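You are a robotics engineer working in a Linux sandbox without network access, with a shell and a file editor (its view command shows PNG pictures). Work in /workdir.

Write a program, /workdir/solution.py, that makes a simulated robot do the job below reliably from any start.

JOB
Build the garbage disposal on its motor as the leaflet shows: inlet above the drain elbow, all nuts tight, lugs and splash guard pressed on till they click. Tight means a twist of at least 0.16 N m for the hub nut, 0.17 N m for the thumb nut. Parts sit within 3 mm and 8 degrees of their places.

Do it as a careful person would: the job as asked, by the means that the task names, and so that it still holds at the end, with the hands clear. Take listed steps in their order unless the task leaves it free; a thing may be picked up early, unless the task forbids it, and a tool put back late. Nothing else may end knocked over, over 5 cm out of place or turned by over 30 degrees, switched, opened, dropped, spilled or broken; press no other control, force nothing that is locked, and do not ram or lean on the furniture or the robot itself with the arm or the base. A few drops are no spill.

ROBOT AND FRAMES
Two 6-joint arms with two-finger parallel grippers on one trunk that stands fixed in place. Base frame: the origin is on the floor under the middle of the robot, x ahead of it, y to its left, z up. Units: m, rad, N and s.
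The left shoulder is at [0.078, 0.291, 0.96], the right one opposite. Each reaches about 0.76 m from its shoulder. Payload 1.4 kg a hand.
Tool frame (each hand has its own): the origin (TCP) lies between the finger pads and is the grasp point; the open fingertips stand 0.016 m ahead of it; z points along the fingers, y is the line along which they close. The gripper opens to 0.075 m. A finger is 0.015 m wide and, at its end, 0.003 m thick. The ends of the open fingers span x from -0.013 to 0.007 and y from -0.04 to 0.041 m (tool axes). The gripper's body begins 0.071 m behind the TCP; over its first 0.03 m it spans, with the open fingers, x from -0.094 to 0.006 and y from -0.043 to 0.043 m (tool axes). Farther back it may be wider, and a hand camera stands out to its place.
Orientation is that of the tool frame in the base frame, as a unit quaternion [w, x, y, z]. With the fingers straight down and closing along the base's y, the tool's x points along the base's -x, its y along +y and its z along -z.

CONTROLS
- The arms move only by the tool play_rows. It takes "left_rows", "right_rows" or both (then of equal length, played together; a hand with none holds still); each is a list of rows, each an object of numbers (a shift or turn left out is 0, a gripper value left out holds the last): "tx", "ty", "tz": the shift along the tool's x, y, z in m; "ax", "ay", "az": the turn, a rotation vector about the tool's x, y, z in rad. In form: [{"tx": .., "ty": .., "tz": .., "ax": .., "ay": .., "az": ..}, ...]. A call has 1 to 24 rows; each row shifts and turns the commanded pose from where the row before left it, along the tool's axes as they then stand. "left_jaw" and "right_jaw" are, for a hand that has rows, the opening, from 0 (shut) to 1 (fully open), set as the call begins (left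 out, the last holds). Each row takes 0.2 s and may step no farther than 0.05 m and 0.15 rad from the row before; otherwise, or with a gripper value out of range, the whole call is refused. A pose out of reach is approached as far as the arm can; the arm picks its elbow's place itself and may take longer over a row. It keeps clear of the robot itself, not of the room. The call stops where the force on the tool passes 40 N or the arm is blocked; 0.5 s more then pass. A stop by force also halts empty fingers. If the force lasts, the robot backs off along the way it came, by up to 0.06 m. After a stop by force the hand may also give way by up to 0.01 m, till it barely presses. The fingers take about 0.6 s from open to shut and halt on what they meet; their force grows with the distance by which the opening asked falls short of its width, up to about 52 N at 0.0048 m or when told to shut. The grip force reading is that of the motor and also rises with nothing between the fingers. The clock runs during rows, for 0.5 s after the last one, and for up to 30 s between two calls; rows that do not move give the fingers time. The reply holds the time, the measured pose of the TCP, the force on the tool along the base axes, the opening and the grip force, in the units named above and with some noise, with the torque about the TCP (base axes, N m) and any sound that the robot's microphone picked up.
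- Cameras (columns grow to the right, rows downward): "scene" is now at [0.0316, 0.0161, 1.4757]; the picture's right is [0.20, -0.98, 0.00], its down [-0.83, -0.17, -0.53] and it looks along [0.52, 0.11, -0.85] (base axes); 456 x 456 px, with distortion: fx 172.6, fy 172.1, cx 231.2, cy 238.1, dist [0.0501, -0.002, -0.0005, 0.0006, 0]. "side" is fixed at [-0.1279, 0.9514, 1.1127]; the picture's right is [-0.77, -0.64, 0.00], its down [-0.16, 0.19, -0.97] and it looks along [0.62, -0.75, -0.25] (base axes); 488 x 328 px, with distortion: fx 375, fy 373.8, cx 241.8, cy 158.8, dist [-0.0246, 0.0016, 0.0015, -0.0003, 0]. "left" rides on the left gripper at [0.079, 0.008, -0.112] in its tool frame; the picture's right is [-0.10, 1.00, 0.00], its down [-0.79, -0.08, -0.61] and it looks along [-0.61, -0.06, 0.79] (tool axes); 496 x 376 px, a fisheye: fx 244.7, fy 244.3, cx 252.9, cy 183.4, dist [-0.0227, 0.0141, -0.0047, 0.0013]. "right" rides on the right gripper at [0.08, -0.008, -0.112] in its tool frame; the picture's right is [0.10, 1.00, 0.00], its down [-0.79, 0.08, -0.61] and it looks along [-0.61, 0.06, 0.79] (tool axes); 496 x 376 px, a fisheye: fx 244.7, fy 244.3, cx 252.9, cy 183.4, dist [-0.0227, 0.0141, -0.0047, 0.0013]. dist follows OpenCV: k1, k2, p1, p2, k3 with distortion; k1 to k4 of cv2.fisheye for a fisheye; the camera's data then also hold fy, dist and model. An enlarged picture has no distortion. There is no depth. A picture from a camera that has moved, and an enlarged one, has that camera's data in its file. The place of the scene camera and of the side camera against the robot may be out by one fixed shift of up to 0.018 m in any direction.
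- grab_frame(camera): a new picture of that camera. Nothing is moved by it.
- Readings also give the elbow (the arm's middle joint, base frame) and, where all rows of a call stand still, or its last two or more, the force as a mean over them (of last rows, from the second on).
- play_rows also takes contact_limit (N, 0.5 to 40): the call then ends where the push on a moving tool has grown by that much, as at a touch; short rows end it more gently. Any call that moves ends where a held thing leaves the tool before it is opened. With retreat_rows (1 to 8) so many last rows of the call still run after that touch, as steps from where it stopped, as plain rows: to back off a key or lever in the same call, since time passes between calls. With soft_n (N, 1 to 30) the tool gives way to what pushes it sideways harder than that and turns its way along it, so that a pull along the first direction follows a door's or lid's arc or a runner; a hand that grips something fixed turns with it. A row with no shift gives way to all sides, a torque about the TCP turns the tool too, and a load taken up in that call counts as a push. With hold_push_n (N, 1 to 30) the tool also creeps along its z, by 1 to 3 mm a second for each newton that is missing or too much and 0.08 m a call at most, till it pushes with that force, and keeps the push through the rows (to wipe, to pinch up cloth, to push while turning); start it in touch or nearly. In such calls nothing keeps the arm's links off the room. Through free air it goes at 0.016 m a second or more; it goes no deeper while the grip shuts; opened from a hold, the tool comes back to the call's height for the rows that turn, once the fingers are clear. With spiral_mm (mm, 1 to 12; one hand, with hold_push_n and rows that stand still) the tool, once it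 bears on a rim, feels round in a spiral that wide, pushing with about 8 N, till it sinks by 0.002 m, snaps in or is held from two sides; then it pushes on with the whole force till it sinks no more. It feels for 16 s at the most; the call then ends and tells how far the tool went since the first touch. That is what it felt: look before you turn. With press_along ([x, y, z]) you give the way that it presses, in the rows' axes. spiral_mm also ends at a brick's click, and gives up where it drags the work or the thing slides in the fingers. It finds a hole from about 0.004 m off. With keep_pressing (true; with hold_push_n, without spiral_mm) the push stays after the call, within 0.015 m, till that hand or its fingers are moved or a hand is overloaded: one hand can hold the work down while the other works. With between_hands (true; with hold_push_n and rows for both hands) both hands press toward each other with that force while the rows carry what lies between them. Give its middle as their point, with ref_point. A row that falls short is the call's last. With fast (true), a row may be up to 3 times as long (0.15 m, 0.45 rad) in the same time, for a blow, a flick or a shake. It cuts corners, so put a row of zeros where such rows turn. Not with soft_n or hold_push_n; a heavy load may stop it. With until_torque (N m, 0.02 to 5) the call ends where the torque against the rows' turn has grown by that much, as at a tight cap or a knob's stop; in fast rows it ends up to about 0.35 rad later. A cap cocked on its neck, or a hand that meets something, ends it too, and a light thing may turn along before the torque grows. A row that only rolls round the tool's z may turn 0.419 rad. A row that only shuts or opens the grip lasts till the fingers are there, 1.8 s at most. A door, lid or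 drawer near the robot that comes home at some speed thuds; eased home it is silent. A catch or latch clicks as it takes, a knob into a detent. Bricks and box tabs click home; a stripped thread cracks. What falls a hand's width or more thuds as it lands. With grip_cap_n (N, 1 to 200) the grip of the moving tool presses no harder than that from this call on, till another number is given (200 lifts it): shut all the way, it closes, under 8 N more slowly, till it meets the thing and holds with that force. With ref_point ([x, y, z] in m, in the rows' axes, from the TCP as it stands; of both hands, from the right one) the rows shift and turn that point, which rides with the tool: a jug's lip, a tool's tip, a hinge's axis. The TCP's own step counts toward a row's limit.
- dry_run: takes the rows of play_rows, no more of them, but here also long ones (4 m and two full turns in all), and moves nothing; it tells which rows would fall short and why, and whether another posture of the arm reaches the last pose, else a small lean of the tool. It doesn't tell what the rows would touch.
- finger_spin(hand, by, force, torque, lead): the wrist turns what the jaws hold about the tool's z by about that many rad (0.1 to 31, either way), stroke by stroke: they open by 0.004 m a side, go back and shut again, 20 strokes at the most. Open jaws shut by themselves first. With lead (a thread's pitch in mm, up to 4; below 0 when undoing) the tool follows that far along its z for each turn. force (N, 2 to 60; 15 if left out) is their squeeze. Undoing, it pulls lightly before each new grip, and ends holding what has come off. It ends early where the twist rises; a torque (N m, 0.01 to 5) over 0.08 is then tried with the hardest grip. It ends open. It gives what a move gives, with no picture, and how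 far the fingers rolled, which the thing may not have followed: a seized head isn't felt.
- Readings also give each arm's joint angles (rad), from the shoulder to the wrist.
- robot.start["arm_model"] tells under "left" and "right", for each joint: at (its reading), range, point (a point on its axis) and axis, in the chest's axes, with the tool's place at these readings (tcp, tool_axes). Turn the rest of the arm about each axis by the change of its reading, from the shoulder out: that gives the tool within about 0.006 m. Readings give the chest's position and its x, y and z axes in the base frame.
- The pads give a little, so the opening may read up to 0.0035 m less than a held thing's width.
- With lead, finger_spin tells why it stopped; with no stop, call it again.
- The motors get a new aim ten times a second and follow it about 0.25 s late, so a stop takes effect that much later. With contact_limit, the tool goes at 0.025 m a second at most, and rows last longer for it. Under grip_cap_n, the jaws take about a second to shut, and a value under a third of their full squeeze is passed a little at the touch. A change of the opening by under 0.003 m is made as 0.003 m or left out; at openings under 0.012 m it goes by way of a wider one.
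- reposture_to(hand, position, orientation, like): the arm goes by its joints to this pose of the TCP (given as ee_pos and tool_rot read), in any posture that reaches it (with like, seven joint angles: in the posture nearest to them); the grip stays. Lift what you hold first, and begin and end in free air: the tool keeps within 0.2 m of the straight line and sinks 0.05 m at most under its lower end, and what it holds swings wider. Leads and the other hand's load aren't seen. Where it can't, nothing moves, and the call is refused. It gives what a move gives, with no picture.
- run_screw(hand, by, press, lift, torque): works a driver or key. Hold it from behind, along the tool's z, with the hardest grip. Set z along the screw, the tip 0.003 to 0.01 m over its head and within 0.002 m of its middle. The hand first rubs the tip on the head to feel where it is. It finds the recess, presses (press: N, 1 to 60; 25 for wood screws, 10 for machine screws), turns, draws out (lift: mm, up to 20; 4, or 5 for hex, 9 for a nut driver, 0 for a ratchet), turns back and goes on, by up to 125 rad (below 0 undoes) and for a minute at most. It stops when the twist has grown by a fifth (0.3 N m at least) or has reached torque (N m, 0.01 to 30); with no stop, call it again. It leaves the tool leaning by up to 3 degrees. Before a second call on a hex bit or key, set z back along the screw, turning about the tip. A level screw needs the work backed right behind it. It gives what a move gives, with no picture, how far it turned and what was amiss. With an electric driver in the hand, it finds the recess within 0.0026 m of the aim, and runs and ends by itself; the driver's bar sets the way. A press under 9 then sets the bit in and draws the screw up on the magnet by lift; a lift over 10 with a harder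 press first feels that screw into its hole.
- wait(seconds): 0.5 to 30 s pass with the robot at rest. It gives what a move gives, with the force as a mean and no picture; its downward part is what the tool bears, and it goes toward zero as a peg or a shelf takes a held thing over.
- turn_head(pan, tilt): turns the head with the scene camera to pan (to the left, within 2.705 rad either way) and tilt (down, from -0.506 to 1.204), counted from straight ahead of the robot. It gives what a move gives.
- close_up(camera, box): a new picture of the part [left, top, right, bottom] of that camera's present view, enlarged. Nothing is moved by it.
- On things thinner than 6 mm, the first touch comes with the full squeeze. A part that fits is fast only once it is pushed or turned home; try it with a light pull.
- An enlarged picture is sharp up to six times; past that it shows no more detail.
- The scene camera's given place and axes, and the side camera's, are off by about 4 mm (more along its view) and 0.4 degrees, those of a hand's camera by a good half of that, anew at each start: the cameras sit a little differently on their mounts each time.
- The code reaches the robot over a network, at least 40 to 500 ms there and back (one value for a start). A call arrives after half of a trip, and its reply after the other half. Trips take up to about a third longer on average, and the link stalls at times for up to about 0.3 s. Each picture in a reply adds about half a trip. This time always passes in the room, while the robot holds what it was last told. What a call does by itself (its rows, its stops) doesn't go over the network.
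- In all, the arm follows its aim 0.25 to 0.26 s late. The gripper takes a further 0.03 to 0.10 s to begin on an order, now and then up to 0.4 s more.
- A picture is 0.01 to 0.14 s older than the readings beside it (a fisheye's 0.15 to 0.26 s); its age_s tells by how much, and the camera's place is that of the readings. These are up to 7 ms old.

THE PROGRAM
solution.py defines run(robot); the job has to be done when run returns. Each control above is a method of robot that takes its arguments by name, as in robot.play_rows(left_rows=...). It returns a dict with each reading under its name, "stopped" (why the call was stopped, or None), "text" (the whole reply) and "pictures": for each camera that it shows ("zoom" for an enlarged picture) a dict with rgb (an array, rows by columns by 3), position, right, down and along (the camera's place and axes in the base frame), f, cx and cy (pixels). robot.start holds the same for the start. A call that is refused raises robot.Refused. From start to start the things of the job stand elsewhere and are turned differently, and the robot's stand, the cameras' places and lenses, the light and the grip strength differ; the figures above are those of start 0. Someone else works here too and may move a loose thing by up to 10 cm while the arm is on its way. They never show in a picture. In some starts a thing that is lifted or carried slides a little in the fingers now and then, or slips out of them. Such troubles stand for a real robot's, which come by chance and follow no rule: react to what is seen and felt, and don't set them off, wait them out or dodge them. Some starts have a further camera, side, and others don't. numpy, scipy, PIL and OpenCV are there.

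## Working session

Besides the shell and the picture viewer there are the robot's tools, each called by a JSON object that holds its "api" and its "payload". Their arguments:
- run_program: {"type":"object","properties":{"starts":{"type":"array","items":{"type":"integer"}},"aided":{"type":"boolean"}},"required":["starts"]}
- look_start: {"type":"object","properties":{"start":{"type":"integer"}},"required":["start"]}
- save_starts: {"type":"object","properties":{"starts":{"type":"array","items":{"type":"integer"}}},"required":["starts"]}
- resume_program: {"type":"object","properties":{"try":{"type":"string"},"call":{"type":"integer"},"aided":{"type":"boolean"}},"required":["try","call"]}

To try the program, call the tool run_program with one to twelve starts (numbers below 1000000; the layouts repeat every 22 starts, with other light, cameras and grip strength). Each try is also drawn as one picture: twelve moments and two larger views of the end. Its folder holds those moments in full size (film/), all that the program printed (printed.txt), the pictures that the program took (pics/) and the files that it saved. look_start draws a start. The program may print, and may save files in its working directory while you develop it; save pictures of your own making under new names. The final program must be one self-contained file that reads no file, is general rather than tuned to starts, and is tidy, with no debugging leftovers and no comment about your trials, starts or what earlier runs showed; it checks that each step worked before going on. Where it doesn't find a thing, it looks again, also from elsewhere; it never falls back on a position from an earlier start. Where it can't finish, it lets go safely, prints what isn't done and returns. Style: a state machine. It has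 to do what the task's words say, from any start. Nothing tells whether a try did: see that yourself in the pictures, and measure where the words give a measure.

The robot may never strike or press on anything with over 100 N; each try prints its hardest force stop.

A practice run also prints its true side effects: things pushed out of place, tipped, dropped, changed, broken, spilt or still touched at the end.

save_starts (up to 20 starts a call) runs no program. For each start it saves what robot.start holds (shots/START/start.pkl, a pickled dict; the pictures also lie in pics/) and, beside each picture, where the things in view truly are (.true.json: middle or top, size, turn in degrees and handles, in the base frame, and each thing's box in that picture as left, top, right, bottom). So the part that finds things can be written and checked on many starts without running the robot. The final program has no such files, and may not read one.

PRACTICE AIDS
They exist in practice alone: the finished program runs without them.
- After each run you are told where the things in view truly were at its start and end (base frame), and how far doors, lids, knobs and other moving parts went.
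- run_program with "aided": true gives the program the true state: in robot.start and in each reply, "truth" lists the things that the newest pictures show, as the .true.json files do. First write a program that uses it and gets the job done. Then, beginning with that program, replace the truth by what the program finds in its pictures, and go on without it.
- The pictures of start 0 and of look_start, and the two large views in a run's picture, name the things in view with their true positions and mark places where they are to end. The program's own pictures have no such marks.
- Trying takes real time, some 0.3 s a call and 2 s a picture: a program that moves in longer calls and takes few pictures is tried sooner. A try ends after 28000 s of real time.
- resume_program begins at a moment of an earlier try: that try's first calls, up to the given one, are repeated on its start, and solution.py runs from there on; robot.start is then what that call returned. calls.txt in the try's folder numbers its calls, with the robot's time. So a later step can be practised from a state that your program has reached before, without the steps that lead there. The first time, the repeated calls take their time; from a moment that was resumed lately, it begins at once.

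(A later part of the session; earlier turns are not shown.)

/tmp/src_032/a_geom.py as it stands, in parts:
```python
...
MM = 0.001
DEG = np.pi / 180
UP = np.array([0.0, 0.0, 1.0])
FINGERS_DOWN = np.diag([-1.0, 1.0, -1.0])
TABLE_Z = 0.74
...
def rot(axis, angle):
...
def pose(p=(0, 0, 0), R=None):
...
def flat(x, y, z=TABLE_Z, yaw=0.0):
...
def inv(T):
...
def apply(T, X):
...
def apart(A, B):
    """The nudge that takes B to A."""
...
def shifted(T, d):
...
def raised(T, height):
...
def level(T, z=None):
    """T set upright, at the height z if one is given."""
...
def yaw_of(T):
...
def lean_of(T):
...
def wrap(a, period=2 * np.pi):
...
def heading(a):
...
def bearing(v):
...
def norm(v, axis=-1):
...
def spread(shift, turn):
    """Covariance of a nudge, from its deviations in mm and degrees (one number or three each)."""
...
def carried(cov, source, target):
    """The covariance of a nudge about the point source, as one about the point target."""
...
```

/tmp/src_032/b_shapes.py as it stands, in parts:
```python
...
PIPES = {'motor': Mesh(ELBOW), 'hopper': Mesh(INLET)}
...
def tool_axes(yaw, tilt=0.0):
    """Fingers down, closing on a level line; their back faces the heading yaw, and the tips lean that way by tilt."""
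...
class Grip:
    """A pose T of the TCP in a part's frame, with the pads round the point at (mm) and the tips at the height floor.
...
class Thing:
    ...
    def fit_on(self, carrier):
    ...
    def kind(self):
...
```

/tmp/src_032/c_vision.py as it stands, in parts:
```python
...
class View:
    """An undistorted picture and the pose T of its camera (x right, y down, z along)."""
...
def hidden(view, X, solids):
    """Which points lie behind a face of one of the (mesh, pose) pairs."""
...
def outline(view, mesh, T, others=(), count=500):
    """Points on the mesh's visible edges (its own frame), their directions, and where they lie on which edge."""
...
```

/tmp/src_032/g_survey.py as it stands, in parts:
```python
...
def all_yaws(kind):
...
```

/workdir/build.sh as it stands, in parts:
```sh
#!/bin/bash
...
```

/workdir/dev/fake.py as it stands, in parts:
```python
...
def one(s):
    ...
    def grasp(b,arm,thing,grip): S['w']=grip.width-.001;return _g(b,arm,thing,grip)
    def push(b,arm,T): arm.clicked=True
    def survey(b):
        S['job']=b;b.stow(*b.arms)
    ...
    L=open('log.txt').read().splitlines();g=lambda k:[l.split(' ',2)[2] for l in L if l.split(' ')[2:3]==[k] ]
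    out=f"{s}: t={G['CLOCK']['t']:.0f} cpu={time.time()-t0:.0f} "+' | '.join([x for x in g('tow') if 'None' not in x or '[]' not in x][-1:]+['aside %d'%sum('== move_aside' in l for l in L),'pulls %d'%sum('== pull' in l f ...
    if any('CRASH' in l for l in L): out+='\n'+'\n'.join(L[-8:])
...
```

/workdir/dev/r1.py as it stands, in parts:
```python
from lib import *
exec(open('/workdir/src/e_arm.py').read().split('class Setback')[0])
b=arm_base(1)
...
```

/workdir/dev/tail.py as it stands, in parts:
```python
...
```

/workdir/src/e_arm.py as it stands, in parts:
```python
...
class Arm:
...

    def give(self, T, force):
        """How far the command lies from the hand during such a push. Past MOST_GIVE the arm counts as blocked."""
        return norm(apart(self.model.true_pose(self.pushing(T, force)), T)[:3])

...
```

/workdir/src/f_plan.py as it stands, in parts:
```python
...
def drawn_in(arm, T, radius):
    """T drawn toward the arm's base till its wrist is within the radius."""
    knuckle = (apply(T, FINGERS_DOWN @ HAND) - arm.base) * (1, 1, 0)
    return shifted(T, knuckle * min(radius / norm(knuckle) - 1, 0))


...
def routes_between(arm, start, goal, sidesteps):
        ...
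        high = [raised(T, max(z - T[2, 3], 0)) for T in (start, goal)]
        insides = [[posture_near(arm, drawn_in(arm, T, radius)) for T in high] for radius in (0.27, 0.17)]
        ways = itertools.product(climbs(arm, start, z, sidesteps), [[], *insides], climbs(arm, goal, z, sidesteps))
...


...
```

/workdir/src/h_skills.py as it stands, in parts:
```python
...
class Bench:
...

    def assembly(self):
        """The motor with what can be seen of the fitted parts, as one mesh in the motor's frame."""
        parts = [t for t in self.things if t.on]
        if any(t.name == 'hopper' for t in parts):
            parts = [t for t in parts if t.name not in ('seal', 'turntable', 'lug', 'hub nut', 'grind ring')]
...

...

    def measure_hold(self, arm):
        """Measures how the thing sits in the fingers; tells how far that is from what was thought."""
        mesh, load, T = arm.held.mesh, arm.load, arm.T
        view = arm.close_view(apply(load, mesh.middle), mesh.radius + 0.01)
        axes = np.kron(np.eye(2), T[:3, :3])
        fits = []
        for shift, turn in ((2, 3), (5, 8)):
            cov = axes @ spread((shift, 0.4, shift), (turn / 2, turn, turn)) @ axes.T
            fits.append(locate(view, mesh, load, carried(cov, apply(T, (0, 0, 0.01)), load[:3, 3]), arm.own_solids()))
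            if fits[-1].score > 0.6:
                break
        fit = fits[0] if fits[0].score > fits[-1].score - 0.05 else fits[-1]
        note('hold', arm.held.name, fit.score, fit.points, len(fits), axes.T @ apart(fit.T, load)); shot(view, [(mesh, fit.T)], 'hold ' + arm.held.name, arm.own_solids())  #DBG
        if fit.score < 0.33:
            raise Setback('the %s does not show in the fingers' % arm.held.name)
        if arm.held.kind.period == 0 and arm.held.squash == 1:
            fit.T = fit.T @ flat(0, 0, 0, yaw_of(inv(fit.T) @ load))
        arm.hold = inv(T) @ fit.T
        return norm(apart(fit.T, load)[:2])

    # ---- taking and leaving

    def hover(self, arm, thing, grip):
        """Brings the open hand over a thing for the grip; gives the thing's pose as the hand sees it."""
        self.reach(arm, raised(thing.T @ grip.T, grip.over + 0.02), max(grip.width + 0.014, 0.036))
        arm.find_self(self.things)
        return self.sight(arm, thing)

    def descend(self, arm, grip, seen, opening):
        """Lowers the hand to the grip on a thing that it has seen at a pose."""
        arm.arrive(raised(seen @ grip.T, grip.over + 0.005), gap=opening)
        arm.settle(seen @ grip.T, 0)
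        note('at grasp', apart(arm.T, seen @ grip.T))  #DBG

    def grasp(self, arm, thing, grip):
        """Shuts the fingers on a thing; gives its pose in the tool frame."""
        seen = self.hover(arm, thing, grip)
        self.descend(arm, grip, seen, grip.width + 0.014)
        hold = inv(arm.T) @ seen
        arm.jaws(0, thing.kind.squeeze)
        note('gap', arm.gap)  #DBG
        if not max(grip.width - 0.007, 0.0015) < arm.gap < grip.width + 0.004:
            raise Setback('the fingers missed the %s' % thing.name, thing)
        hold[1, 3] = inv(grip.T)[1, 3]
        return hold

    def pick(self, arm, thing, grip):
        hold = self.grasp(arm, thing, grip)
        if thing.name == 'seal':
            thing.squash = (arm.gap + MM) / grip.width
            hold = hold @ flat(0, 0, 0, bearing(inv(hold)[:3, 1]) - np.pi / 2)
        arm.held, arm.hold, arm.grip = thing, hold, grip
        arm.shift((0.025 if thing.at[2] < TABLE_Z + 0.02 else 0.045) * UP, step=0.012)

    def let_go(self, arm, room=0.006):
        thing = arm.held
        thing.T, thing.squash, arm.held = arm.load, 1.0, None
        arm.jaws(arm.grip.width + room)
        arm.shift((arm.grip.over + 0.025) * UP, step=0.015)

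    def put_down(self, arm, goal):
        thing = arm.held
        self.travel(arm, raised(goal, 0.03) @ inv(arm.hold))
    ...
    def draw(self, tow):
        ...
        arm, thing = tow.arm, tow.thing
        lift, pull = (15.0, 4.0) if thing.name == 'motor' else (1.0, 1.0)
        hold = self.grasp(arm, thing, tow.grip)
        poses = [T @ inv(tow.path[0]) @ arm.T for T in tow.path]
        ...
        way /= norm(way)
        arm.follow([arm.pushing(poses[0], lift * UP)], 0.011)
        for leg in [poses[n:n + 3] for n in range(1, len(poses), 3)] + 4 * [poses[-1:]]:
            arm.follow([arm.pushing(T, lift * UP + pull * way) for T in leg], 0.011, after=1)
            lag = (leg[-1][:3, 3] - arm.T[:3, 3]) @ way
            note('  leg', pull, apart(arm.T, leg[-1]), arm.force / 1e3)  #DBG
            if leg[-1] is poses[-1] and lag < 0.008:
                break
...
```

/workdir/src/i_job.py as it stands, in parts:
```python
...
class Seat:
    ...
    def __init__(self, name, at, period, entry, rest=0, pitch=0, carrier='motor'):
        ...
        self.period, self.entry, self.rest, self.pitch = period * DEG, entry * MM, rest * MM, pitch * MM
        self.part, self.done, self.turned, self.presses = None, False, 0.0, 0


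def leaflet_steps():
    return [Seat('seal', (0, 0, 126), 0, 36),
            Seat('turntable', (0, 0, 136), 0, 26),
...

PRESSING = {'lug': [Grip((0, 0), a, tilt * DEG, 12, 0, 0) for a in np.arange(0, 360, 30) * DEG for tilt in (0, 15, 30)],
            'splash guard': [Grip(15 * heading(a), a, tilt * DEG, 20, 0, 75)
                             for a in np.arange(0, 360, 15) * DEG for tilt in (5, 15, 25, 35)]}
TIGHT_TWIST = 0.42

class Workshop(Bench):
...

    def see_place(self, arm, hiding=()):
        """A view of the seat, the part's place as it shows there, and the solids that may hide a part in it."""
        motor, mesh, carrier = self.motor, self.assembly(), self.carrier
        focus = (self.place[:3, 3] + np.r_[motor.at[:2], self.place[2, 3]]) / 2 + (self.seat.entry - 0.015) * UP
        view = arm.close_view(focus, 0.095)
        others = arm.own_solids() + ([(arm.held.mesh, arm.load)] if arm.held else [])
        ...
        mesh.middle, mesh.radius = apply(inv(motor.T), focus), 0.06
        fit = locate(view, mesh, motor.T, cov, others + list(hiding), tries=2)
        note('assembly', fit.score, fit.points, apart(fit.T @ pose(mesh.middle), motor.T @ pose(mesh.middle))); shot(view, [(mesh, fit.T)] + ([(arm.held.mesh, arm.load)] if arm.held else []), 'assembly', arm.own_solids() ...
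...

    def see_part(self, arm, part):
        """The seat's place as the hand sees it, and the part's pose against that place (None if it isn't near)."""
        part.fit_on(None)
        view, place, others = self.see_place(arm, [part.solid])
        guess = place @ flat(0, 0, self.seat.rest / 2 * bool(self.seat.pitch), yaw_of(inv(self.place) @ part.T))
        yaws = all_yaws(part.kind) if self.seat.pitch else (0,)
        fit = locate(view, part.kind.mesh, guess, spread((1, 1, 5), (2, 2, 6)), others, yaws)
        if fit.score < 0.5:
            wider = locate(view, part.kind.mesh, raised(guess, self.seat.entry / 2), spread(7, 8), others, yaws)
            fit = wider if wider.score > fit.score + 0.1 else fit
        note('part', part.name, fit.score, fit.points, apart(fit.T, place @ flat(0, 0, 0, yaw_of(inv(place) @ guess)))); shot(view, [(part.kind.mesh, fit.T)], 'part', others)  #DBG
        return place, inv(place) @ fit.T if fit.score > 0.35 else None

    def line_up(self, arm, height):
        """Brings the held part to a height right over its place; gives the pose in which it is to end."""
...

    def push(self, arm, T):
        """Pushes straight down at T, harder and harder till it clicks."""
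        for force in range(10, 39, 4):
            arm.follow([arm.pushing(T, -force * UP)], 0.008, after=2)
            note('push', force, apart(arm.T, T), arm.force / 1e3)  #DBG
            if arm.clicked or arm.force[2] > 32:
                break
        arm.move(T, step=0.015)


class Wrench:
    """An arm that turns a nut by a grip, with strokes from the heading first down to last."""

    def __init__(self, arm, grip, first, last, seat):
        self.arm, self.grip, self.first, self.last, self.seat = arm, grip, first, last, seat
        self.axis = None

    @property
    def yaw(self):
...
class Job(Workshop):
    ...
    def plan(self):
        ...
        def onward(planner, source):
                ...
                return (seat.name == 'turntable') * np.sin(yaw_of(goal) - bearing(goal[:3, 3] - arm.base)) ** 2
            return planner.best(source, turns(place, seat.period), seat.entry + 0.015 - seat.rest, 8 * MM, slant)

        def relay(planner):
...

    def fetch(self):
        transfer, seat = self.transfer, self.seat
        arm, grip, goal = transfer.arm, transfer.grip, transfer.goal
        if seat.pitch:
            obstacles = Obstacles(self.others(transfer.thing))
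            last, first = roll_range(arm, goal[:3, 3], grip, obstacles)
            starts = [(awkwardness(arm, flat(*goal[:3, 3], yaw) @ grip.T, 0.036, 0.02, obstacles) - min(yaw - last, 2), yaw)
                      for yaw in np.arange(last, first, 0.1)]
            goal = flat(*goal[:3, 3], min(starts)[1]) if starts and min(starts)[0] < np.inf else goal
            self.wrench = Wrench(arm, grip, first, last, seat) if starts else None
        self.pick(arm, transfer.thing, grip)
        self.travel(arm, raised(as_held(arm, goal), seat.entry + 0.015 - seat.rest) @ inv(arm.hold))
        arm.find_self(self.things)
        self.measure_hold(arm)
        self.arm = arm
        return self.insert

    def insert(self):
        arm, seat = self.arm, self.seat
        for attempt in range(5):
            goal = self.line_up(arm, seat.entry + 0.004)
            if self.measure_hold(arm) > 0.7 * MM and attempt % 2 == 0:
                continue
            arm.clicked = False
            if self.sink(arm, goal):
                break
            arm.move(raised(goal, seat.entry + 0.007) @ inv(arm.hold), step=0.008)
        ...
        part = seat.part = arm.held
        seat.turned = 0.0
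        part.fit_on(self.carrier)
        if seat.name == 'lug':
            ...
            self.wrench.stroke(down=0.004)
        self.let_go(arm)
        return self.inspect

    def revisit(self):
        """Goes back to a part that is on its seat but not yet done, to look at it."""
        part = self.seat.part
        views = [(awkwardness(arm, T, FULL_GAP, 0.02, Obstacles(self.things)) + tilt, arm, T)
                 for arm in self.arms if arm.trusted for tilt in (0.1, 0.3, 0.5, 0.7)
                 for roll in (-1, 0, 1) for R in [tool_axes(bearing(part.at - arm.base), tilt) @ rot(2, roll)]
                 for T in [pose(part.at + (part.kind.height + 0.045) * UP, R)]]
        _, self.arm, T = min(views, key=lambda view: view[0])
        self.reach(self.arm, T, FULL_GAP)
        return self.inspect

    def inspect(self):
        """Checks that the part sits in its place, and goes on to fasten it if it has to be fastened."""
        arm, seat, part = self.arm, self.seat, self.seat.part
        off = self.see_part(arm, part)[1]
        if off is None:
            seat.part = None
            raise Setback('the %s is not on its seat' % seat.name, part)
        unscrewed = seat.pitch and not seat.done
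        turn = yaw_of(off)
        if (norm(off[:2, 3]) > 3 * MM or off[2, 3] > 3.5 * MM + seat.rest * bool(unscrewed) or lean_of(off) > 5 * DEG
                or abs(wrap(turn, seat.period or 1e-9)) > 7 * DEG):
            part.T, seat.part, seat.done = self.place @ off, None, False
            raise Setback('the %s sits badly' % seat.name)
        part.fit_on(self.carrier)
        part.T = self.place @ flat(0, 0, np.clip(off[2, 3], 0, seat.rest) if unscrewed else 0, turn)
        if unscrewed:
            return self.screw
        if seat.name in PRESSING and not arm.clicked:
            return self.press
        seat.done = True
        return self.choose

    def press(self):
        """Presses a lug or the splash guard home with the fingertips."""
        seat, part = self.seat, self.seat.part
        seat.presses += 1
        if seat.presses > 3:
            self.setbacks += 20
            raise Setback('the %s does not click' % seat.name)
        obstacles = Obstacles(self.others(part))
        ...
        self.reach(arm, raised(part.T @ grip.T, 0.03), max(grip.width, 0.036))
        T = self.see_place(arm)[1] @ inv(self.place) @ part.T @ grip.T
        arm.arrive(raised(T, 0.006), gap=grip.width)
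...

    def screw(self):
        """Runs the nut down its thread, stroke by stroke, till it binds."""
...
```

```bash
cd /workdir; cat > /tmp/ed.py <<'E'
def sub(f,a,b,n=1):
    f='/workdir/'+f;s=open(f).read(); assert s.count(a)>=1,(f,a); assert n==0 or s.count(a)==n,(f,a,s.count(a)); open(f,'w').write(s.replace(a,b))
def between(f,a,b,new):
    f='/workdir/'+f;s=open(f).read(); assert s.count(a)==1,(f,a,s.count(a)); i=s.index(a); j=s.index(b,i+1) if b else len(s); open(f,'w').write(s[:i]+new+s[j:])
E
python3 - <<'E'
exec(open('/tmp/ed.py').read())
sub('src/f_plan.py','''    knuckle = (apply(T, FINGERS_DOWN @ HAND) - arm.base) * (1, 1, 0)
    return shifted(T, knuckle * min(radius / norm(knuckle) - 1, 0))''','''    wrist = (hand_ends(T)[1] - arm.base) * (1, 1, 0)
    return shifted(T, wrist * min(radius / norm(wrist) - 1, 0))''')
sub('src/f_plan.py','for radius in (0.27, 0.17)]','for radius in (0.32, 0.23)]')
between('src/h_skills.py','    def measure_hold(self, arm):','    # ---- taking and leaving','''    def measure_hold(self, arm):
        """Measures how the thing sits in the fingers; tells how far that is from what was thought."""
        mesh, load, T = arm.held.mesh, arm.load, arm.T
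        view = arm.close_view(apply(load, mesh.middle), mesh.radius + 0.01)
        others = arm.own_solids() + [t.solid for t in self.others(arm.held) if t.name in PIPES]
        if len(outline(view, mesh, load, others)[0]) < 0.5 * len(outline(view, mesh, load, arm.own_solids())[0]):
            note('hold hidden')  #DBG
            return 0.0
        axes = np.kron(np.eye(2), T[:3, :3])
        fits = []
        for shift, turn in ((2, 3), (5, 8)):
            cov = axes @ spread((shift, 0.4, shift), (turn / 2, turn, turn)) @ axes.T
            fits.append(locate(view, mesh, load, carried(cov, apply(T, (0, 0, 0.01)), load[:3, 3]), others))
            if fits[-1].score > 0.6:
                break
        fit = fits[0] if fits[0].score > fits[-1].score - 0.05 else fits[-1]
        note('hold', arm.held.name, fit.score, fit.points, len(fits), axes.T @ apart(fit.T, load)); shot(view, [(mesh, fit.T)], 'hold ' + arm.held.name, others)  #DBG
        if fit.score < (0.33 if fit is fits[0] else 0.45):
            raise Setback('the %s does not show in the fingers' % arm.held.name)
        if arm.held.kind.period == 0 and arm.held.squash == 1:
            fit.T = fit.T @ flat(0, 0, 0, yaw_of(inv(fit.T) @ load))
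        arm.hold = inv(T) @ fit.T
        return norm(apart(fit.T, load)[:2])

''')
between('src/h_skills.py','    def hover(self, arm, thing, grip):','    def let_go(','''    def hover(self, arm, thing, grip):
        """Brings the open hand over a thing for the grip; gives the thing's pose as the hand sees it."""
        self.reach(arm, raised(thing.T @ grip.T, grip.over + 0.025), max(grip.width + 0.014, 0.036))
        arm.find_self(self.things)
        seen = self.sight(arm, thing)
        if arm.spare(seen @ grip.T) < -MM or norm(apart(seen, thing.T)[:2]) > 0.02:
            thing.T = level(seen, thing.T[2, 3])
            raise Setback('the %s is not as handy as it seemed' % thing.name)
        return seen

    def descend(self, arm, grip, seen, opening):
        """Lowers the hand to the grip on a thing that it has seen at a pose."""
        T = seen @ grip.T
        arm.arrive(raised(T, grip.over + 0.005), gap=opening)
        arm.settle(T, 0)
        note('at grasp', apart(arm.T, T))  #DBG
        if norm(apart(arm.T, T)[:3]) > 3.5 * MM:
            arm.arrive(T, 2)

    def grasp(self, arm, thing, grip):
        """Shuts the fingers on a thing; gives its pose in the tool frame."""
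        seen = self.hover(arm, thing, grip)
        self.descend(arm, grip, seen, grip.width + 0.014)
        arm.jaws(0, thing.kind.squeeze)
        note('gap', arm.gap, apart(arm.T, seen @ grip.T))  #DBG
        if not max(grip.width - 0.007, 0.0015) < arm.gap < grip.width + 0.004:
            raise Setback('the fingers missed the %s' % thing.name, thing)
        hold = inv(arm.T) @ seen
        hold[1, 3] = inv(grip.T)[1, 3]
        return hold

    def pick(self, arm, thing, grip):
        hold = self.grasp(arm, thing, grip)
        if thing.name == 'seal':
            thing.squash = (arm.gap + MM) / grip.width
            hold = hold @ flat(0, 0, 0, bearing(inv(hold)[:3, 1]) - np.pi / 2)
        arm.held, arm.hold, arm.grip = thing, hold, grip
        arm.shift((0.035 if thing.at[2] < TABLE_Z + 0.02 else 0.05) * UP, step=0.012)
        self.measure_hold(arm)

''')
sub('src/h_skills.py','''        lift, pull = (15.0, 4.0) if thing.name == 'motor' else (1.0, 1.0)
''','''        lift, pull = (15.0, 6.0) if thing.name == 'motor' else (1.0, 1.0)
''')
sub('src/h_skills.py','''        arm.follow([arm.pushing(poses[0], lift * UP)], 0.011)
        for leg in [poses[n:n + 3] for n in range(1, len(poses), 3)] + 4 * [poses[-1:]]:
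            arm.follow([arm.pushing(T, lift * UP + pull * way) for T in leg], 0.011, after=1)
            lag = (leg[-1][:3, 3] - arm.T[:3, 3]) @ way
            note('  leg', pull, apart(arm.T, leg[-1]), arm.force / 1e3)  #DBG
''','''        for leg in [poses[:1]] + [poses[n:n + 2] for n in range(1, len(poses), 2)] + 4 * [poses[-1:]]:
            forces = [up * UP + pull * way for up in np.linspace(lift, 0, 16)]
            force = next((force for force in forces if arm.give(leg[-1], force) < MOST_GIVE), forces[-1])
            arm.follow([arm.pushing(T, force) for T in leg], 0.011, after=1)
            lag = (leg[-1][:3, 3] - arm.T[:3, 3]) @ way
            note('  leg', pull, force[2], arm.give(leg[-1], force), apart(arm.T, leg[-1]), arm.force / 1e3)  #DBG
''')
sub('src/e_arm.py','''        """How far the command lies from the hand during such a push. Past MOST_GIVE the arm counts as blocked."""
        return norm(apart(self.model.true_pose(self.pushing(T, force)), T)[:3])''','''        """How far the command for such a push lies from the hand. Past MOST_GIVE the arm counts as blocked."""
        return norm(apart(self.model.true_pose(self.pushing(T, force)), self.T if now else T)[:3])''')
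sub('src/e_arm.py','def give(self, T, force):','def give(self, T, force, now=True):')
# ---- job
sub('src/i_job.py','''        self.part, self.done, self.turned, self.presses = None, False, 0.0, 0
''','''        self.part, self.done, self.clicked = None, False, False
        self.turned = self.presses = self.looks = 0

    def holds(self, off):
        """Whether a part that is off its place by this pose is home, or is on its way there if it isn't done."""
        slack = 0 if self.done else self.rest if self.pitch else self.entry * (self.name in PRESSING)
        return (norm(off[:2, 3]) < 3 * MM and off[2, 3] < 3.5 * MM + slack and abs(wrap(yaw_of(off), self.period or 1e-9)) < 7 * DEG
                and lean_of(off) < (12 if slack else 5) * DEG)
''')
sub('src/i_job.py',"Seat('seal', (0, 0, 126), 0, 36),","Seat('seal', (0, 0, 126), 0, 36, rest=19),")
between('src/i_job.py',"PRESSING = {","TIGHT_TWIST =",'''PRESSING = {name: [Grip(radius * heading(a), a, tilt * DEG, height, 0, gap)
                   for a in np.arange(0, 360, 15) * DEG for tilt in (0, 8, 15, 22, 30, 38)]
            for name, radius, height, gap in (('seal', 0, 10, 18), ('lug', 0, 12, 0), ('splash guard', 15, 20, 75))}
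''')
between('src/i_job.py',"    def push(self, arm, T):","class Wrench:",'''    def push(self, arm, T):
        """Pushes straight down at T, harder and harder till it clicks."""
        most = 20 * MOST_GIVE / arm.give(T, -20 * UP, False)
        for force in [*np.arange(10, min(most, 36) - 1, 4), min(most, 36)]:
            arm.follow([arm.pushing(T, -force * UP)], 0.008, after=2)
            note('push', force, most, apart(arm.T, T), arm.force / 1e3)  #DBG
            if arm.clicked or arm.force[2] > 32:
                break
        arm.move(T, step=0.015)

    def showing(self, eye, part):
        """The share of a part that shows from the camera pose eye, past the motor and the hopper."""
        view = View(np.zeros((1, 1, 3)), eye, 300.0, 0, 0)
        solids = [t.solid for t in self.others(part) if t.name in PIPES]
        return 1 - hidden(view, apply(part.T, part.kind.points), solids).mean()


''')
sub('src/i_job.py','''            return planner.best(source, turns(place, seat.period), seat.entry + 0.015 - seat.rest, 8 * MM, slant)
''','''            return planner.best(source, turns(place, seat.period), seat.entry + 0.015 - seat.rest, 8 * MM, slant,
                                (24 if seat.name == 'hopper' else 90) * DEG)
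''')
between('src/i_job.py',"    def fetch(self):","    def insert(self):",'''    def fetch(self):
        transfer, seat = self.transfer, self.seat
        arm, grip, goal = transfer.arm, transfer.grip, transfer.goal
        if seat.pitch:
            goal, self.wrench = self.first_stroke(transfer)
        self.pick(arm, transfer.thing, grip)
        self.travel(arm, raised(as_held(arm, goal), seat.entry + 0.015 - seat.rest) @ inv(arm.hold))
        arm.find_self(self.things)
        self.measure_hold(arm)
        self.arm = arm
        return self.insert

    def first_stroke(self, transfer):
        """A pose for a nut on its thread from which the same grip can give it a first turn, with the wrench for it."""
        arm, grip, axis = transfer.arm, transfer.grip, transfer.goal[:3, 3]
        obstacles = Obstacles(self.others(transfer.thing))

        def cost(yaw):
            return awkwardness(arm, flat(*axis, yaw) @ grip.T, 0.036, 0.02, obstacles)

        starts = [(cost(yaw) - min(yaw - last, 2) / 2, flat(*axis, yaw), Wrench(arm, grip, first, last, self.seat))
                  for first, last in roll_ranges(arm, axis, grip, obstacles) for yaw in np.arange(last + 0.2, first, 0.1)]
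        starts.append((cost(yaw_of(transfer.goal)) + 1, transfer.goal, None))
        return min(starts, key=lambda start: start[0])[1:]

''')
sub('src/i_job.py','''        seat.turned = 0.0
        part.fit_on(self.carrier)''','''        seat.turned = seat.presses = seat.looks = 0
        part.fit_on(self.carrier)''')
sub('src/i_job.py','''        self.let_go(arm)
        return self.inspect
''','''        self.let_go(arm)
        seat.clicked = arm.clicked
        return self.inspect
''')
between('src/i_job.py',"    def revisit(self):","    def screw(self):",'''    def revisit(self):
        """Goes to look at the part on the seat, from another side than before."""
        part, obstacles = self.seat.part, Obstacles(self.things)

        def cost(view):
            arm, T = view
            alike = arm is self.arm and norm(apart(T, arm.T)[3:]) < 0.6
            return (awkwardness(arm, T, FULL_GAP, 0.02, obstacles) + np.arccos(-T[2, 2]) + 2 * alike
                    - 6 * self.showing(T @ arm.mount, part))

        views = [(arm, pose(part.at + (part.kind.height + rise) * UP, tool_axes(bearing(part.at - arm.base), tilt) @ rot(2, roll)))
                 for arm in self.arms if arm.trusted for tilt in (0.1, 0.35, 0.6) for roll in (-1.6, -0.8, 0, 0.8, 1.6)
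                 for rise in (0.03, 0.06)]
        self.arm, T = min(views, key=cost)
        self.reach(self.arm, T, FULL_GAP)
        return self.inspect

    def inspect(self):
        """Checks that the part sits in its place, and goes on to fasten it if it has to be fastened."""
        arm, seat, part = self.arm, self.seat, self.seat.part
        seat.looks += 1
        off = None
        if self.showing(arm.T @ arm.mount, part) > 0.25 or seat.looks > 1:
            off = self.see_part(arm, part)
        if off is None or not seat.holds(off):
            if seat.looks < 3:
                return self.revisit
            part.fit_on(None)
            seat.part, seat.done = None, False
            if off is None:
                raise Setback('the %s is not on its seat' % seat.name, part)
            part.T = self.place @ off
            raise Setback('the %s sits badly' % seat.name)
        seat.looks = 0
        part.T = self.place @ flat(0, 0, 0, yaw_of(off))
        if seat.pitch and not seat.done:
            part.T = raised(part.T, np.clip(off[2, 3], 0, seat.rest))
            return self.screw
        if off[2, 3] > 2.5 * MM if seat.name == 'seal' else seat.name in PRESSING and not seat.clicked:
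            part.T = raised(part.T, max(off[2, 3], 0))
            return self.press
        seat.done = True
        return self.choose

    def press(self):
        """Presses the part home with the fingertips."""
        seat, part = self.seat, self.seat.part
        seat.presses += 1
        if seat.presses > 4:
            self.setbacks += 20
            raise Setback('the %s does not go home' % seat.name)
        obstacles = Obstacles(self.others(part))

        def cost(option):
            arm, grip = option
            T = part.T @ grip.T
            return awkwardness(arm, T, grip.width, 0.03, obstacles) + 100 * arm.give(T, -20 * UP, False) + grip.blame

        arm, grip = min(((arm, grip) for arm in self.arms if arm.trusted for grip in PRESSING[seat.name]), key=cost)
        self.arm, arm.clicked = arm, False
        grip.blame += 1.5
        self.reach(arm, raised(part.T @ grip.T, 0.03), max(grip.width, 0.036))
        top = self.see_place(arm)[1] @ inv(self.place) @ part.T @ grip.T
        home = raised(top, self.place[2, 3] - part.at[2])
        arm.arrive(raised(top, 0.006), gap=grip.width)
        arm.jiggle(raised(top, 0.006), raised(home, -0.005))
        if seat.name != 'seal':
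            self.push(arm, home)
        arm.move(raised(top, 0.03), gap=max(grip.width, 0.036))
        seat.clicked = arm.clicked
        return self.inspect

''')
between('src/i_job.py',"    def see_part(self, arm, part):","    def line_up(",'''    def see_part(self, arm, part):
        """The part's pose against its place on the seat, as the hand sees it (None if it isn't near)."""
        seat = self.seat
        view, place, others = self.see_place(arm, part)
        guess = place @ flat(0, 0, seat.rest / 2 * bool(seat.pitch), yaw_of(inv(self.place) @ part.T))
        yaws = all_yaws(part.kind) if seat.pitch else (0,)
        fit = locate(view, part.kind.mesh, guess, spread((1, 1, 5), (2, 2, 6)), others, yaws)
        if fit.score < 0.55:
            wider = locate(view, part.kind.mesh, raised(guess, seat.entry / 2), spread(7, 8), others, yaws)
            fit = wider if wider.score > fit.score + 0.1 else fit
        note('part', part.name, fit.score, fit.points, apart(fit.T, place @ flat(0, 0, 0, yaw_of(inv(place) @ guess)))); shot(view, [(part.kind.mesh, fit.T)], 'part', others)  #DBG
        return inv(place) @ fit.T if fit.score > 0.35 else None

''')
sub('src/i_job.py','''    def see_place(self, arm, hiding=()):
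        """A view of the seat, the part's place as it shows there, and the solids that may hide a part in it."""
        motor, mesh, carrier = self.motor, self.assembly(), self.carrier
''','''    def see_place(self, arm, part=None):
        """A view of the seat, the place as it shows there, and the solids that may hide a part in it. A part that
        is on the seat already is not gone by."""
        motor, mesh, carrier = self.motor, self.assembly(part), self.carrier
        hiding = [(part.kind.mesh, level(part.T, self.place[2, 3]))] if part else []
''')
sub('src/i_job.py','''        view = arm.close_view(focus, 0.095)''','''        view = arm.close_view(focus, 0.12 if self.seat.name == 'hopper' else 0.095)''')
sub('src/i_job.py','others + list(hiding), tries=2','others + hiding, tries=2')
sub('src/i_job.py','self.see_place(arm)[1] @ inv(self.place) @ part.T','self.see_place(arm, part)[1] @ inv(self.place) @ part.T')
sub('src/h_skills.py','''    def assembly(self):''','''    def assembly(self, left_out=None):''')
sub('src/h_skills.py','''        parts = [t for t in self.things if t.on]
''','''        parts = [t for t in self.others(left_out) if t.on]
''')
# fake: log the pushes' limits
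sub('dev/fake.py',"def push(b,arm,T): arm.clicked=True","def push(b,arm,T): arm.clicked=b.seat.name!='lug' or arm.give(T,-26*G['UP'],False)<.097 or not arm.held;G['note']('most','%s%.0f'%(b.seat.name[0]+'h'*bool(arm.held),20*.097/arm.give(T,-20*G['UP'],False)))")
sub('dev/fake.py',"""'wr '+' '.join(x.split()[1][0]+x.split()[-1] for x in g('wrench'))]""","""'wr '+' '.join(x.split()[1][0]+x.split()[-1] for x in g('wrench')),' '.join(x[5:] for x in g('most')),'lift '+' '.join(l.split()[4] for l in [l for l in L if ' leg ' in l][:1]),'rev %d'%sum('== revisit' in l for l in L)]""")
sub('dev/fake.py',"""    def survey(b):""","""    _sp=G['Workshop'].see_part
    def see_part(b,arm,part): return G['flat'](0,0,0,G['yaw_of'](_sp(b,arm,part)))
    G['Workshop'].see_part=see_part
    def survey(b):""")
E
./build.sh dev; time python3 dev/fake.py all 2>&1 | cut -c1-330
```

```text
0: t=1082 cpu=24 tow left 126 (560 64 y-5) (392.4 52.9 y6) [] | aside 5 | pulls 1 | wr r3.14 l3.5 l3.5 r3 | lh16 l33 lh30 s27 | lift 15 | rev 0 | hopper 10.8 left 50 2.5 False | END []
1: t=1046 cpu=23 tow left 126 (545 100 y-90) (388.4 39.2 y-101) [] | aside 3 | pulls 1 | wr l3.14 r2.6 l3.5 r3.5 | lh30 lh26 s26 | lift 15 | rev 0 | hopper 8.03 left 22 2.2 False | END []
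2: t=960 cpu=25 tow left 126 (495 350 y-90) (472.4 344.3 y-99) [] | aside 2 | pulls 1 | wr l3.14 l1.8 l3.2 l3.5 | lh30 lh38 s28 | lift 15 | rev 0 | lug 5.33 left 8 5.3 True | lug None left 50 8.8 False | hopper None left 50 3.3 False | END []
3: t=1032 cpu=25 tow left 126 (609.7 75.2 y20) (415.2 38.6 y8) [] | aside 2 | pulls 2 | wr l3.14 l3.4 r3.5 r2.6 | lh20 l25 lh27 s22 | lift 15 | rev 0 | lug 6.05 left -12 6 True | hopper None None | END []
4: t=1018 cpu=19 tow left 126 (588.8 71 y-94) (346.9 148 y-148) [] | aside 2 | pulls 1 | wr l3.14 l3.5 l3.5 l3.5 | lh41 lh20 l48 s48 | lift 15 | rev 0 | END []
5: t=1015 cpu=21 tow left 126 (631.3 210.5 y13) (403.4 113.3 y26) [] | aside 2 | pulls 1 | wr l3.14 l3.5 r3.5 l1.5 | lh21 l33 lh33 s29 | lift 15 | rev 1 | hopper 4.79 left 30 4.8 True | END []
6: t=1068 cpu=27 tow left 141 (660 179.2 y176) (440.1 317 y-144) [] | aside 5 | pulls 2 | wr l3.14 l3.5 l2.4 l3.5 | lh43 lh33 s33 | lift 15 | rev 0 | lug 5.32 left 8 5.3 True | hopper None None | hopper 14.2 left 44 2.6 False | mounting ring None right 30 4.2 False | splash guard None right 15 3.4 False | END []
7: t=1116 cpu=28 tow right 126 (545 150 y-90) (402 -18.8 y-65) [] | aside 4 | pulls 1 | wr r3.14 r0.8 l3.5 r3.5 | lh34 lh17 l25 s24 | lift 15 | rev 1 | lug 6.86 right 30 6.9 True | hopper 10.4 left 38 2.7 False | END []
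8: t=1024 cpu=23 tow right 126 (585.7 85.5 y167) (387.6 -63.3 y154) [] | aside 3 | pulls 1 | wr r3.14 r3.5 r3.2 l3.5 | lh20 l40 lh22 l32 s32 | lift 15 | rev 0 | lug 5.03 left -12 5 True | hopper 10.7 left 38 2.6 False | END []
9: t=943 cpu=23 tow left 126 (595.9 253.7 y-171) (481.1 286.6 y-130) [] | aside 2 | pulls 1 | wr l3.14 l2.8 l2.2 l3.5 | lh30 lh25 l37 s27 | lift 15 | rev 0 | lug 5.4 left 8 5.4 True | mounting ring 4.99 left 50 5 True | END []
10: t=1051 cpu=24 tow left 126 (535 97 y-90) (383.2 88.6 y-123) [] | aside 4 | pulls 1 | wr l3.14 r3 l3.5 r3.4 | lh33 lh36 s33 | lift 15 | rev 0 | hopper None left 30 2.2 False | END []
11: t=1025 cpu=32 tow left 126 (495.2 308 y-91) (457.7 244.1 y-60) [] | aside 3 | pulls 1 | wr l3.14 l0.9 l3.5 l3.5 | lh25 l27 lh19 l36 s27 | lift 15 | rev 1 | lug 5.63 left 15 5.6 True | hopper 12.3 left 50 2.5 False | mounting ring None right 22 4.4 False | END []
12: t=1019 cpu=24 tow left 126 (557.5 206.1 y98) (442.2 345.8 y62) [] | aside 3 | pulls 1 | wr l3.14 l3.5 l3.5 l1.4 | lh30 lh40 s29 | lift 15 | rev 1 | lug 5.39 left 8 5.4 True | mounting ring None right 15 4.3 False | splash guard None right 15 3.4 False | END []
13: t=1098 cpu=31 tow left 141 (627.8 93.1 y170) (385.2 119.6 y103) [] | aside 6 | pulls 1 | wr l3.14 l3.5 r3.5 l3.5 | lh36 lh37 s36 | lift 15 | rev 0 | END []
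14: t=927 cpu=19 tow left 126 (451.6 287 y-88) (450.9 307 y-88) [] | aside 0 | pulls 1 | wr l3.14 l1.3 l3.5 l3.5 | lh30 lh31 s28 | lift 15 | rev 0 | lug 5.3 left 8 5.3 True | END []
15: t=866 cpu=18 aside 0 | pulls 0 | wr l3.14 l3.5 l3.5 l3.5 | lh25 l38 lh17 l48 s39 | lift  | rev 0 | lug 6.35 left 22 6.3 True | END []
16: t=1038 cpu=28 tow right 126 (571.4 30 y-92) (383.9 -33.4 y-104) [] | aside 4 | pulls 1 | wr r3.14 r3.4 l3.5 r3.5 | lh36 lh23 l32 s27 | lift 15 | rev 0 | lug 6.4 left 50 6.4 True | END []
17: t=1027 cpu=22 aside 3 | pulls 1 | wr r3.14 r2.2 r0.9 r3.5 | lh29 lh25 l26 s26 | lift 1 | rev 1 | lug 5.99 right 15 6 True | gasket None left 50 7.4 False | hopper None None | hopper None right 30 2.3 False | stopper None right -12 2.4 False | END []
18: t=954 cpu=25 tow right 126 (491 -149 y-90) (455.6 -165.4 y-94) [] | aside 1 | pulls 1 | wr r3.14 r2.4 r3 r3.5 | lh25 l38 lh14 l31 s29 | lift 15 | rev 0 | lug 8.45 right 44 8.4 True | hopper None left 22 2.4 False | END []
19: t=1114 cpu=29 tow left 126 (588.4 90 y-92) (417 89.8 y-127) [] | aside 5 | pulls 2 | wr l3.14 r2 l3.5 l3.5 | lh33 lh31 s29 | lift 15 | rev 0 | lug None right -12 10.4 False | hopper None None | END []
20: t=1094 cpu=22 tow right 126 (557.6 83 y-88) (412.6 20.1 y-99) [] | aside 4 | pulls 1 | wr l3.14 r1.2 l3.5 l3.5 | lh31 lh31 s28 | lift 15 | rev 0 | lug 8.81 left 38 7.8 False | lug 8.83 left 44 8.1 False | END []
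21: t=952 cpu=25 aside 2 | pulls 0 | wr r3.14 r3 r1.1 r3.5 | lh30 lh30 s27 | lift  | rev 0 | lug 6.54 right 8 6.5 True | gasket None left 38 7 False | hopper 14.5 right 50 5.3 False | END []
real	4m41.075s
user	8m17.712s
sys	0m5.550s
```

```bash
cd /workdir; python3 - <<'E'
exec(open('/tmp/ed.py').read())
between('src/i_job.py',"    def push(self, arm, T):","    def showing(",'''    def push(self, arm, T):
        """Pushes straight down at T, harder and harder till it clicks or the arm can do no more."""
        most = 20 * MOST_GIVE / arm.give(T, -20 * UP, False)
        forces = [*np.arange(10, most - 1, 4), *(most * np.array([1, 1.06, 1.12] if not arm.held else [1]))]
        with contextlib.suppress(Setback):
            for force in (force for force in forces if force < 37):
                arm.follow([arm.pushing(T, -force * UP)], 0.008, after=2)
                note('push', force, most, apart(arm.T, T), arm.force / 1e3)  #DBG
                if arm.clicked or arm.force[2] > 32:
                    break
        arm.move(T, step=0.015)

''')
E
cat > dev/x_hp.py <<'E'
def hook(job,state):
    st=job.start
    while st.__name__ in('start','calibrate'): checkpoint(job,st);st=st()
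    job.stow(*job.arms)
    for a in job.arms: note('stowed',a.name,a.read,a.angles[:3]*1e-3/DEG,a.angles[3:]*1e-3/DEG)
    arm=job.arms[0];ob=Obstacles(job.things)
    for r,tilt in((.55,25),):
        Ts=[pose(arm.base*(1,1,0)+r*heading(b)+(TABLE_Z+.016)*UP,tool_axes(b,tilt*DEG)) for b in np.arange(-1,1,.05)]
        Ts=[T for T in Ts if depth_inside(job.hull,T[:3,3])>0]
        T=max(Ts,key=lambda T:ob.distance(apply(T,HAND_POINTS),.1))
        job.reach(arm,raised(T,.04),0);arm.find_self(job.things);arm.arrive(raised(T,.008));arm.jiggle(raised(T,.008),raised(T,-.005));T=arm.T
        most=20*MOST_GIVE/arm.give(T,-20*UP,False)
        for f in(10,most*.9): arm.follow([arm.pushing(T,-f*UP)],.008,after=2);note('push',f,most,apart(arm.T,T),arm.force/1e3)
        d=arm.model.true_pose(arm.pushing(T,-most*1.3*UP))[:3,3]-arm.model.true_pose(arm.pushing(T,-most*.9*UP))[:3,3]
        d=arm.aim[:3,:3].T@d/norm(d)
        for n,rows in((26,10),(30,15)):
            r_=arm.take(job.arms[0].robot.play_rows(left_rows=[{}]*rows,hold_push_n=n,press_along=[float(x) for x in d]))
            note('holdpush',n,apart(arm.T,T),arm.force/1e3,r_['stopped'],r_['text'][-200:])
        r_=arm.take(job.arms[0].robot.play_rows(left_rows=[{}]*3));note('after',apart(arm.T,T),arm.force/1e3,r_['stopped'])
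        arm.move(raised(T,.03));note('up',apart(arm.T,raised(T,.03)),arm.force/1e3)
    raise SystemExit
E
./build.sh dev dev/x_hp.py
```

```text
(no output)
```

{"api": "run_program", "payload": {"starts": [14,2], "aided": true}}

```text
start 14: the program ran to its end; ended at 86 s after 41 calls; force stops 0; side effects: none; picture: runs/034_start14/film.png
truly, at the start (base frame, m): disposal motor middle [0.452, 0.276, 0.823], turned -88.0 degrees; shaft seal middle [0.239, 0.343, 0.745], turned -27.0 degrees; turntable middle [0.455, 0.076, 0.748], turned -97.0 degrees; grind ring middle [0.312, 0.535, 0.756], turned -94.0 degrees; chamber gasket middle [0.349, 0.762, 0.744], turned -73.0 degrees; disposal hopper middle [0.553, 0.527, 0.782], turned 163.0 degrees; mounting ring middle [0.507, -0.136, 0.748], turned 95.0 degrees; disposal stopper middle [0.337, 0.05, 0.755], turned 94.0 degrees; swivel lug middle [0.288, 0.332, 0.745], turned -147.0 degrees; swivel lug middle [0.3, 0.211, 0.745], turned 30.0 degrees; hub nut middle [0.238, 0.024, 0.746], turned -63.0 degrees; thumb nut middle [0.318, 0.255, 0.754], turned -156.0 degrees; thumb nut middle [0.579, 0.229, 0.754], turned 178.0 degrees; thumb nut middle [0.309, 0.136, 0.754], turned -74.0 degrees; splash guard middle [0.35, -0.105, 0.75], turned -84.0 degrees
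truly, at the end (base frame, m): disposal motor middle [0.452, 0.276, 0.823], turned -88.0 degrees; shaft seal middle [0.239, 0.343, 0.745], turned -27.0 degrees; turntable middle [0.455, 0.076, 0.748], turned -97.0 degrees; grind ring middle [0.312, 0.535, 0.756], turned -94.0 degrees; chamber gasket middle [0.349, 0.762, 0.744], turned -73.0 degrees; disposal hopper middle [0.553, 0.527, 0.782], turned 163.0 degrees; mounting ring middle [0.507, -0.136, 0.748], turned 95.0 degrees; disposal stopper middle [0.337, 0.05, 0.755], turned 94.0 degrees; swivel lug middle [0.288, 0.332, 0.745], turned -147.0 degrees; swivel lug middle [0.3, 0.211, 0.745], turned 30.0 degrees; hub nut middle [0.238, 0.024, 0.746], turned -63.0 degrees; thumb nut middle [0.318, 0.255, 0.754], turned -156.0 degrees; thumb nut middle [0.579, 0.229, 0.754], turned 178.0 degrees; thumb nut middle [0.309, 0.136, 0.754], turned -74.0 degrees; splash guard middle [0.35, -0.105, 0.75], turned -84.0 degrees; disposal leaflet middle [0.734, 0.005, 0.873], turned -95.0 degrees

start 2: the program ran to its end; ended at 8 s after 4 calls; force stops 0; side effects: none; picture: runs/034_start2/film.png
truly, at the start (base frame, m): disposal motor middle [0.495, 0.339, 0.823], turned -90.0 degrees; shaft seal middle [0.626, 0.532, 0.745], turned -152.0 degrees; turntable middle [0.556, 0.114, 0.748], turned 5.0 degrees; grind ring middle [0.345, 0.55, 0.756], turned -90.0 degrees; chamber gasket middle [0.359, 0.725, 0.744], turned 160.0 degrees; disposal hopper middle [0.608, 0.697, 0.782], turned 94.0 degrees; mounting ring middle [0.55, -0.084, 0.748], turned 12.0 degrees; disposal stopper middle [0.43, 0.134, 0.755], turned 160.0 degrees; swivel lug middle [0.326, 0.446, 0.745], turned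 -147.0 degrees; swivel lug middle [0.616, 0.283, 0.745], turned 159.0 degrees; hub nut middle [0.356, 0.269, 0.746], turned 67.0 degrees; thumb nut middle [0.302, 0.217, 0.754], turned 19.0 degrees; thumb nut middle [0.336, 0.172, 0.754], turned 91.0 degrees; thumb nut middle [0.364, 0.216, 0.754], turned 7.0 degrees; splash guard middle [0.389, -0.062, 0.75], turned 122.0 degrees
truly, at the end (base frame, m): disposal motor middle [0.495, 0.339, 0.823], turned -90.0 degrees; shaft seal middle [0.626, 0.532, 0.745], turned -152.0 degrees; turntable middle [0.556, 0.114, 0.748], turned 5.0 degrees; grind ring middle [0.345, 0.55, 0.756], turned -90.0 degrees; chamber gasket middle [0.359, 0.725, 0.744], turned 160.0 degrees; disposal hopper middle [0.608, 0.697, 0.782], turned 94.0 degrees; mounting ring middle [0.55, -0.084, 0.748], turned 12.0 degrees; disposal stopper middle [0.43, 0.134, 0.755], turned 160.0 degrees; swivel lug middle [0.326, 0.446, 0.745], turned -147.0 degrees; swivel lug middle [0.616, 0.283, 0.745], turned 159.0 degrees; hub nut middle [0.356, 0.269, 0.746], turned 67.0 degrees; thumb nut middle [0.302, 0.217, 0.754], turned 19.0 degrees; thumb nut middle [0.336, 0.172, 0.754], turned 91.0 degrees; thumb nut middle [0.364, 0.216, 0.754], turned 7.0 degrees; splash guard middle [0.389, -0.062, 0.75], turned 122.0 degrees
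```

```bash
cd /workdir; grep -v -e ' cand ' -e ' face ' runs/034_start14/log.txt | cut -c1-260; echo; cat runs/034_start2/log.txt | cut -c1-220; grep -h "short by\|itself" runs/034_start*/spy.txt | sed 's/.*hand \(out of\|kept\)/\1/' | cut -c1-200
```

```text
0 0 == start None real 0 cpu 1
1 0 fingers left 0.747 [-0.4 -0.0 -0.7 | 0.2 -0.1 0.1]
2 0 fingers right 0.766 [5.0 0.9 -1.1 | -0.1 -0.0 -0.0]
3 4 travel left 15 (85.2 412.2 1030.0 y-90 l180.0) [-6.9 -31.7 -12.4 | -7.4 1.9 -0.4]
4 9 travel right 17 (85.2 -412.2 1030.0 y0 l180.0) [-3.5 17.4 3.9 | 3.9 0.6 -0.0]
5 9 leaflet 0.989 (640.5 3.8 755.5 y-4 l0.1) 315 -0.053 0.223
13 9 survey ['gasket']
13 9 straighten -5.54 0.312 0.0637
13 9 == calibrate None real 37 cpu 12
14 26 travel left 13 (354.0 240.4 1000.0 y0 l180.0) [-7.9 -33.8 0.8 | -6.9 1.6 0.3]
15 26 self left 0.745 458 [3.9 -9.7 1.3 | -2.1 -1.6 -2.1]
16 29 travel left 4 (336.3 183.2 1000.0 y-90 l180.0) [-11.1 -36.1 9.9 | -7.2 2.0 -0.1]
17 29 self left 0.737 433 [-0.4 -0.4 0.8 | 0.0 -0.1 -0.1]
18 32 travel left 7 (360.0 300.0 1000.0 y34 l159.9) [-8.5 -34.6 -7.9 | -7.5 1.6 -0.3]
19 32 self left 0.718 374 [-1.7 -2.2 0.6 | 0.4 -0.2 -0.3]
20 37 travel left 16 (86.1 413.5 1030.6 y-2 l177.1) [-6.1 -32.0 -13.1 | -7.7 1.7 0.2]
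21 42 travel right 16 (307.6 -130.6 1000.0 y34 l159.9) [-3.2 19.2 18.1 | 3.5 0.7 -0.1]
22 42 self right 0.67 432 [5.2 -9.7 3.8 | 1.1 0.2 0.2]
23 46 travel right 9 (351.8 154.4 1000.0 y23 l139.9) [-3.8 22.2 37.1 | 4.1 0.5 0.4]
24 46 self right 0.677 354 [-1.0 -1.5 -5.9 | -0.7 0.5 0.4]
25 50 travel right 12 (269.0 -84.8 1000.0 y80 l159.9) [-5.5 18.5 22.9 | 3.9 1.1 -0.3]
26 50 self right 0.673 429 [-1.6 0.4 0.2 | 0.1 -0.1 -0.1]
27 55 travel right 14 (93.5 -425.8 1034.0 y55 l178.4) [-3.9 17.7 3.5 | 4.3 0.8 0.1]
27 55 stowed left (91.3 444.3 1041.8 y78 l172.2) [77.6 -22.3 17.2] [-2.7 0.0 -0.5]
27 55 stowed right (89.1 -430.0 1026.4 y-82 l175.6) [-77.2 -23.3 21.7] [-2.8 -0.2 -0.2]
29 63 travel left 23 (497.8 -32.9 796.0 y-37 l155.0) [-16.6 -61.6 23.6 | -7.4 2.4 -0.6]
30 63 self left 0.797 465 [3.3 3.2 -4.7 | 0.5 0.1 -0.1]
31 66    arrive [17.9 65.1 -6.4 | 7.2 -2.7 0.4]
32 68    arrive [13.3 27.7 -6.2 | 3.8 -2.0 1.2]
33 70    arrive [1.8 -4.6 -6.3 | -1.0 -0.1 -0.2]
34 72    arrive [1.8 -4.4 -6.1 | -1.2 -0.4 -0.2]
36 77 push 10 15.6 [-0.9 1.6 -1.4 | -0.1 0.3 -0.2] [-0.5 -0.4 13.6]
37 78 push 14 15.6 [-1.3 2.3 -2.1 | -0.2 0.5 -0.3] [1.1 -0.6 18.4]
38 81 holdpush 26 [-5.3 8.1 -7.7 | -4.9 -5.4 -0.4] [-1.9 1.6 27.1] None llow a turn about the tool's z of: [2.094, -2.094]
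chest position: [-0.0006, 0.0004, 0.9599]
chest axes: [[1.0, 0.0, 0.0006], [0.0, 1.0, -0.0001], [-0.0006, 0.0001, 1.0]]
head pan, tilt: [0.394, 1.08]
39 83 STOPPED stopped in row 6 (left hand): the arm was blocked (hand on something outside); the commanded pose is now the measured one
39 83 holdpush 30 [-0.7 3.8 -0.5 | -9.1 -10.4 -0.4] [-5.0 3.9 1.2] stopped in row 6 (left hand): the arm was blocked (hand on something outside); the commanded pose is now the measured one 001, 1.0, 0.0], [0.0, 0.0, 1.0]]
head pan, tilt: [0.394, 1.08]
stops so far: 1
stopped in row 6 (left hand): the arm was blocked (hand on something outside); the commanded pose is now the measured one
40 84 after [-0.2 4.5 -0.5 | -9.0 -10.3 -0.4] [-6.1 4.3 2.0] None
41 86 up [4.3 -8.4 64.3 | -14.9 -18.5 -0.4] [6.4 -5.0 -1.0]

0 0 == start None real 0 cpu 1
1 0 fingers left 0.757 [1.3 -0.9 0.2 | -0.1 0.1 -0.0]
2 0 fingers right 0.66 [2.4 0.8 -0.1 | -0.2 0.1 0.0]
3 4 travel left 15 (85.2 412.2 1030.0 y0 l180.0) [-7.0 -32.5 -11.1 | -7.8 1.7 0.4]
4 8 STOPPED stopped in row 15 (right hand): the arm was blocked; the commanded pose is now the measured one
4 8 CRASH     ~~~~~~~~~~~^^^^^^^^^^^^^^^^^^^^^^^^^^^^^^^^^^^^^^^^^^^^^^^^^^^^^^^^
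  File "solution.py", line 1719, in travel
    arm.follow(postures, 0.048, gap, after=1)
    ~~~~~~~~~~^^^^^^^^^^^^^^^^^^^^^^^^^^^^^^^
  File "solution.py", line 886, in follow
    raise Setback('the %s arm %s' % (self.name, stopped), lost)
<run_path>.Setback: the right arm stopped in row 15 (right hand): the arm was blocked; the commanded pose is now the measured one

out of reach, approached as far as the arm can: row 14 (row 14: joint 4 at its end (1 is at the shoulder); short by 0.008 m and 0.035 rad); right_ee_pos: [0.3981, -0.3028, 0.883]; right_tool_rot: [0.0
out of reach, approached as far as the arm can: row 17 (row 17: joint 4 at its end (1 is at the shoulder); short by 0.017 m and 0.07 rad); right joints allow a turn about the tool's z of: [0.524, -0.5
out of reach, approached as far as the arm can: row 14 (row 14: joint 4 at its end (1 is at the shoulder); short by 0.007 m and 0.035 rad); right_ee_pos: [0.3986, -0.2988, 0.8834]; right_tool_rot: [0.
```

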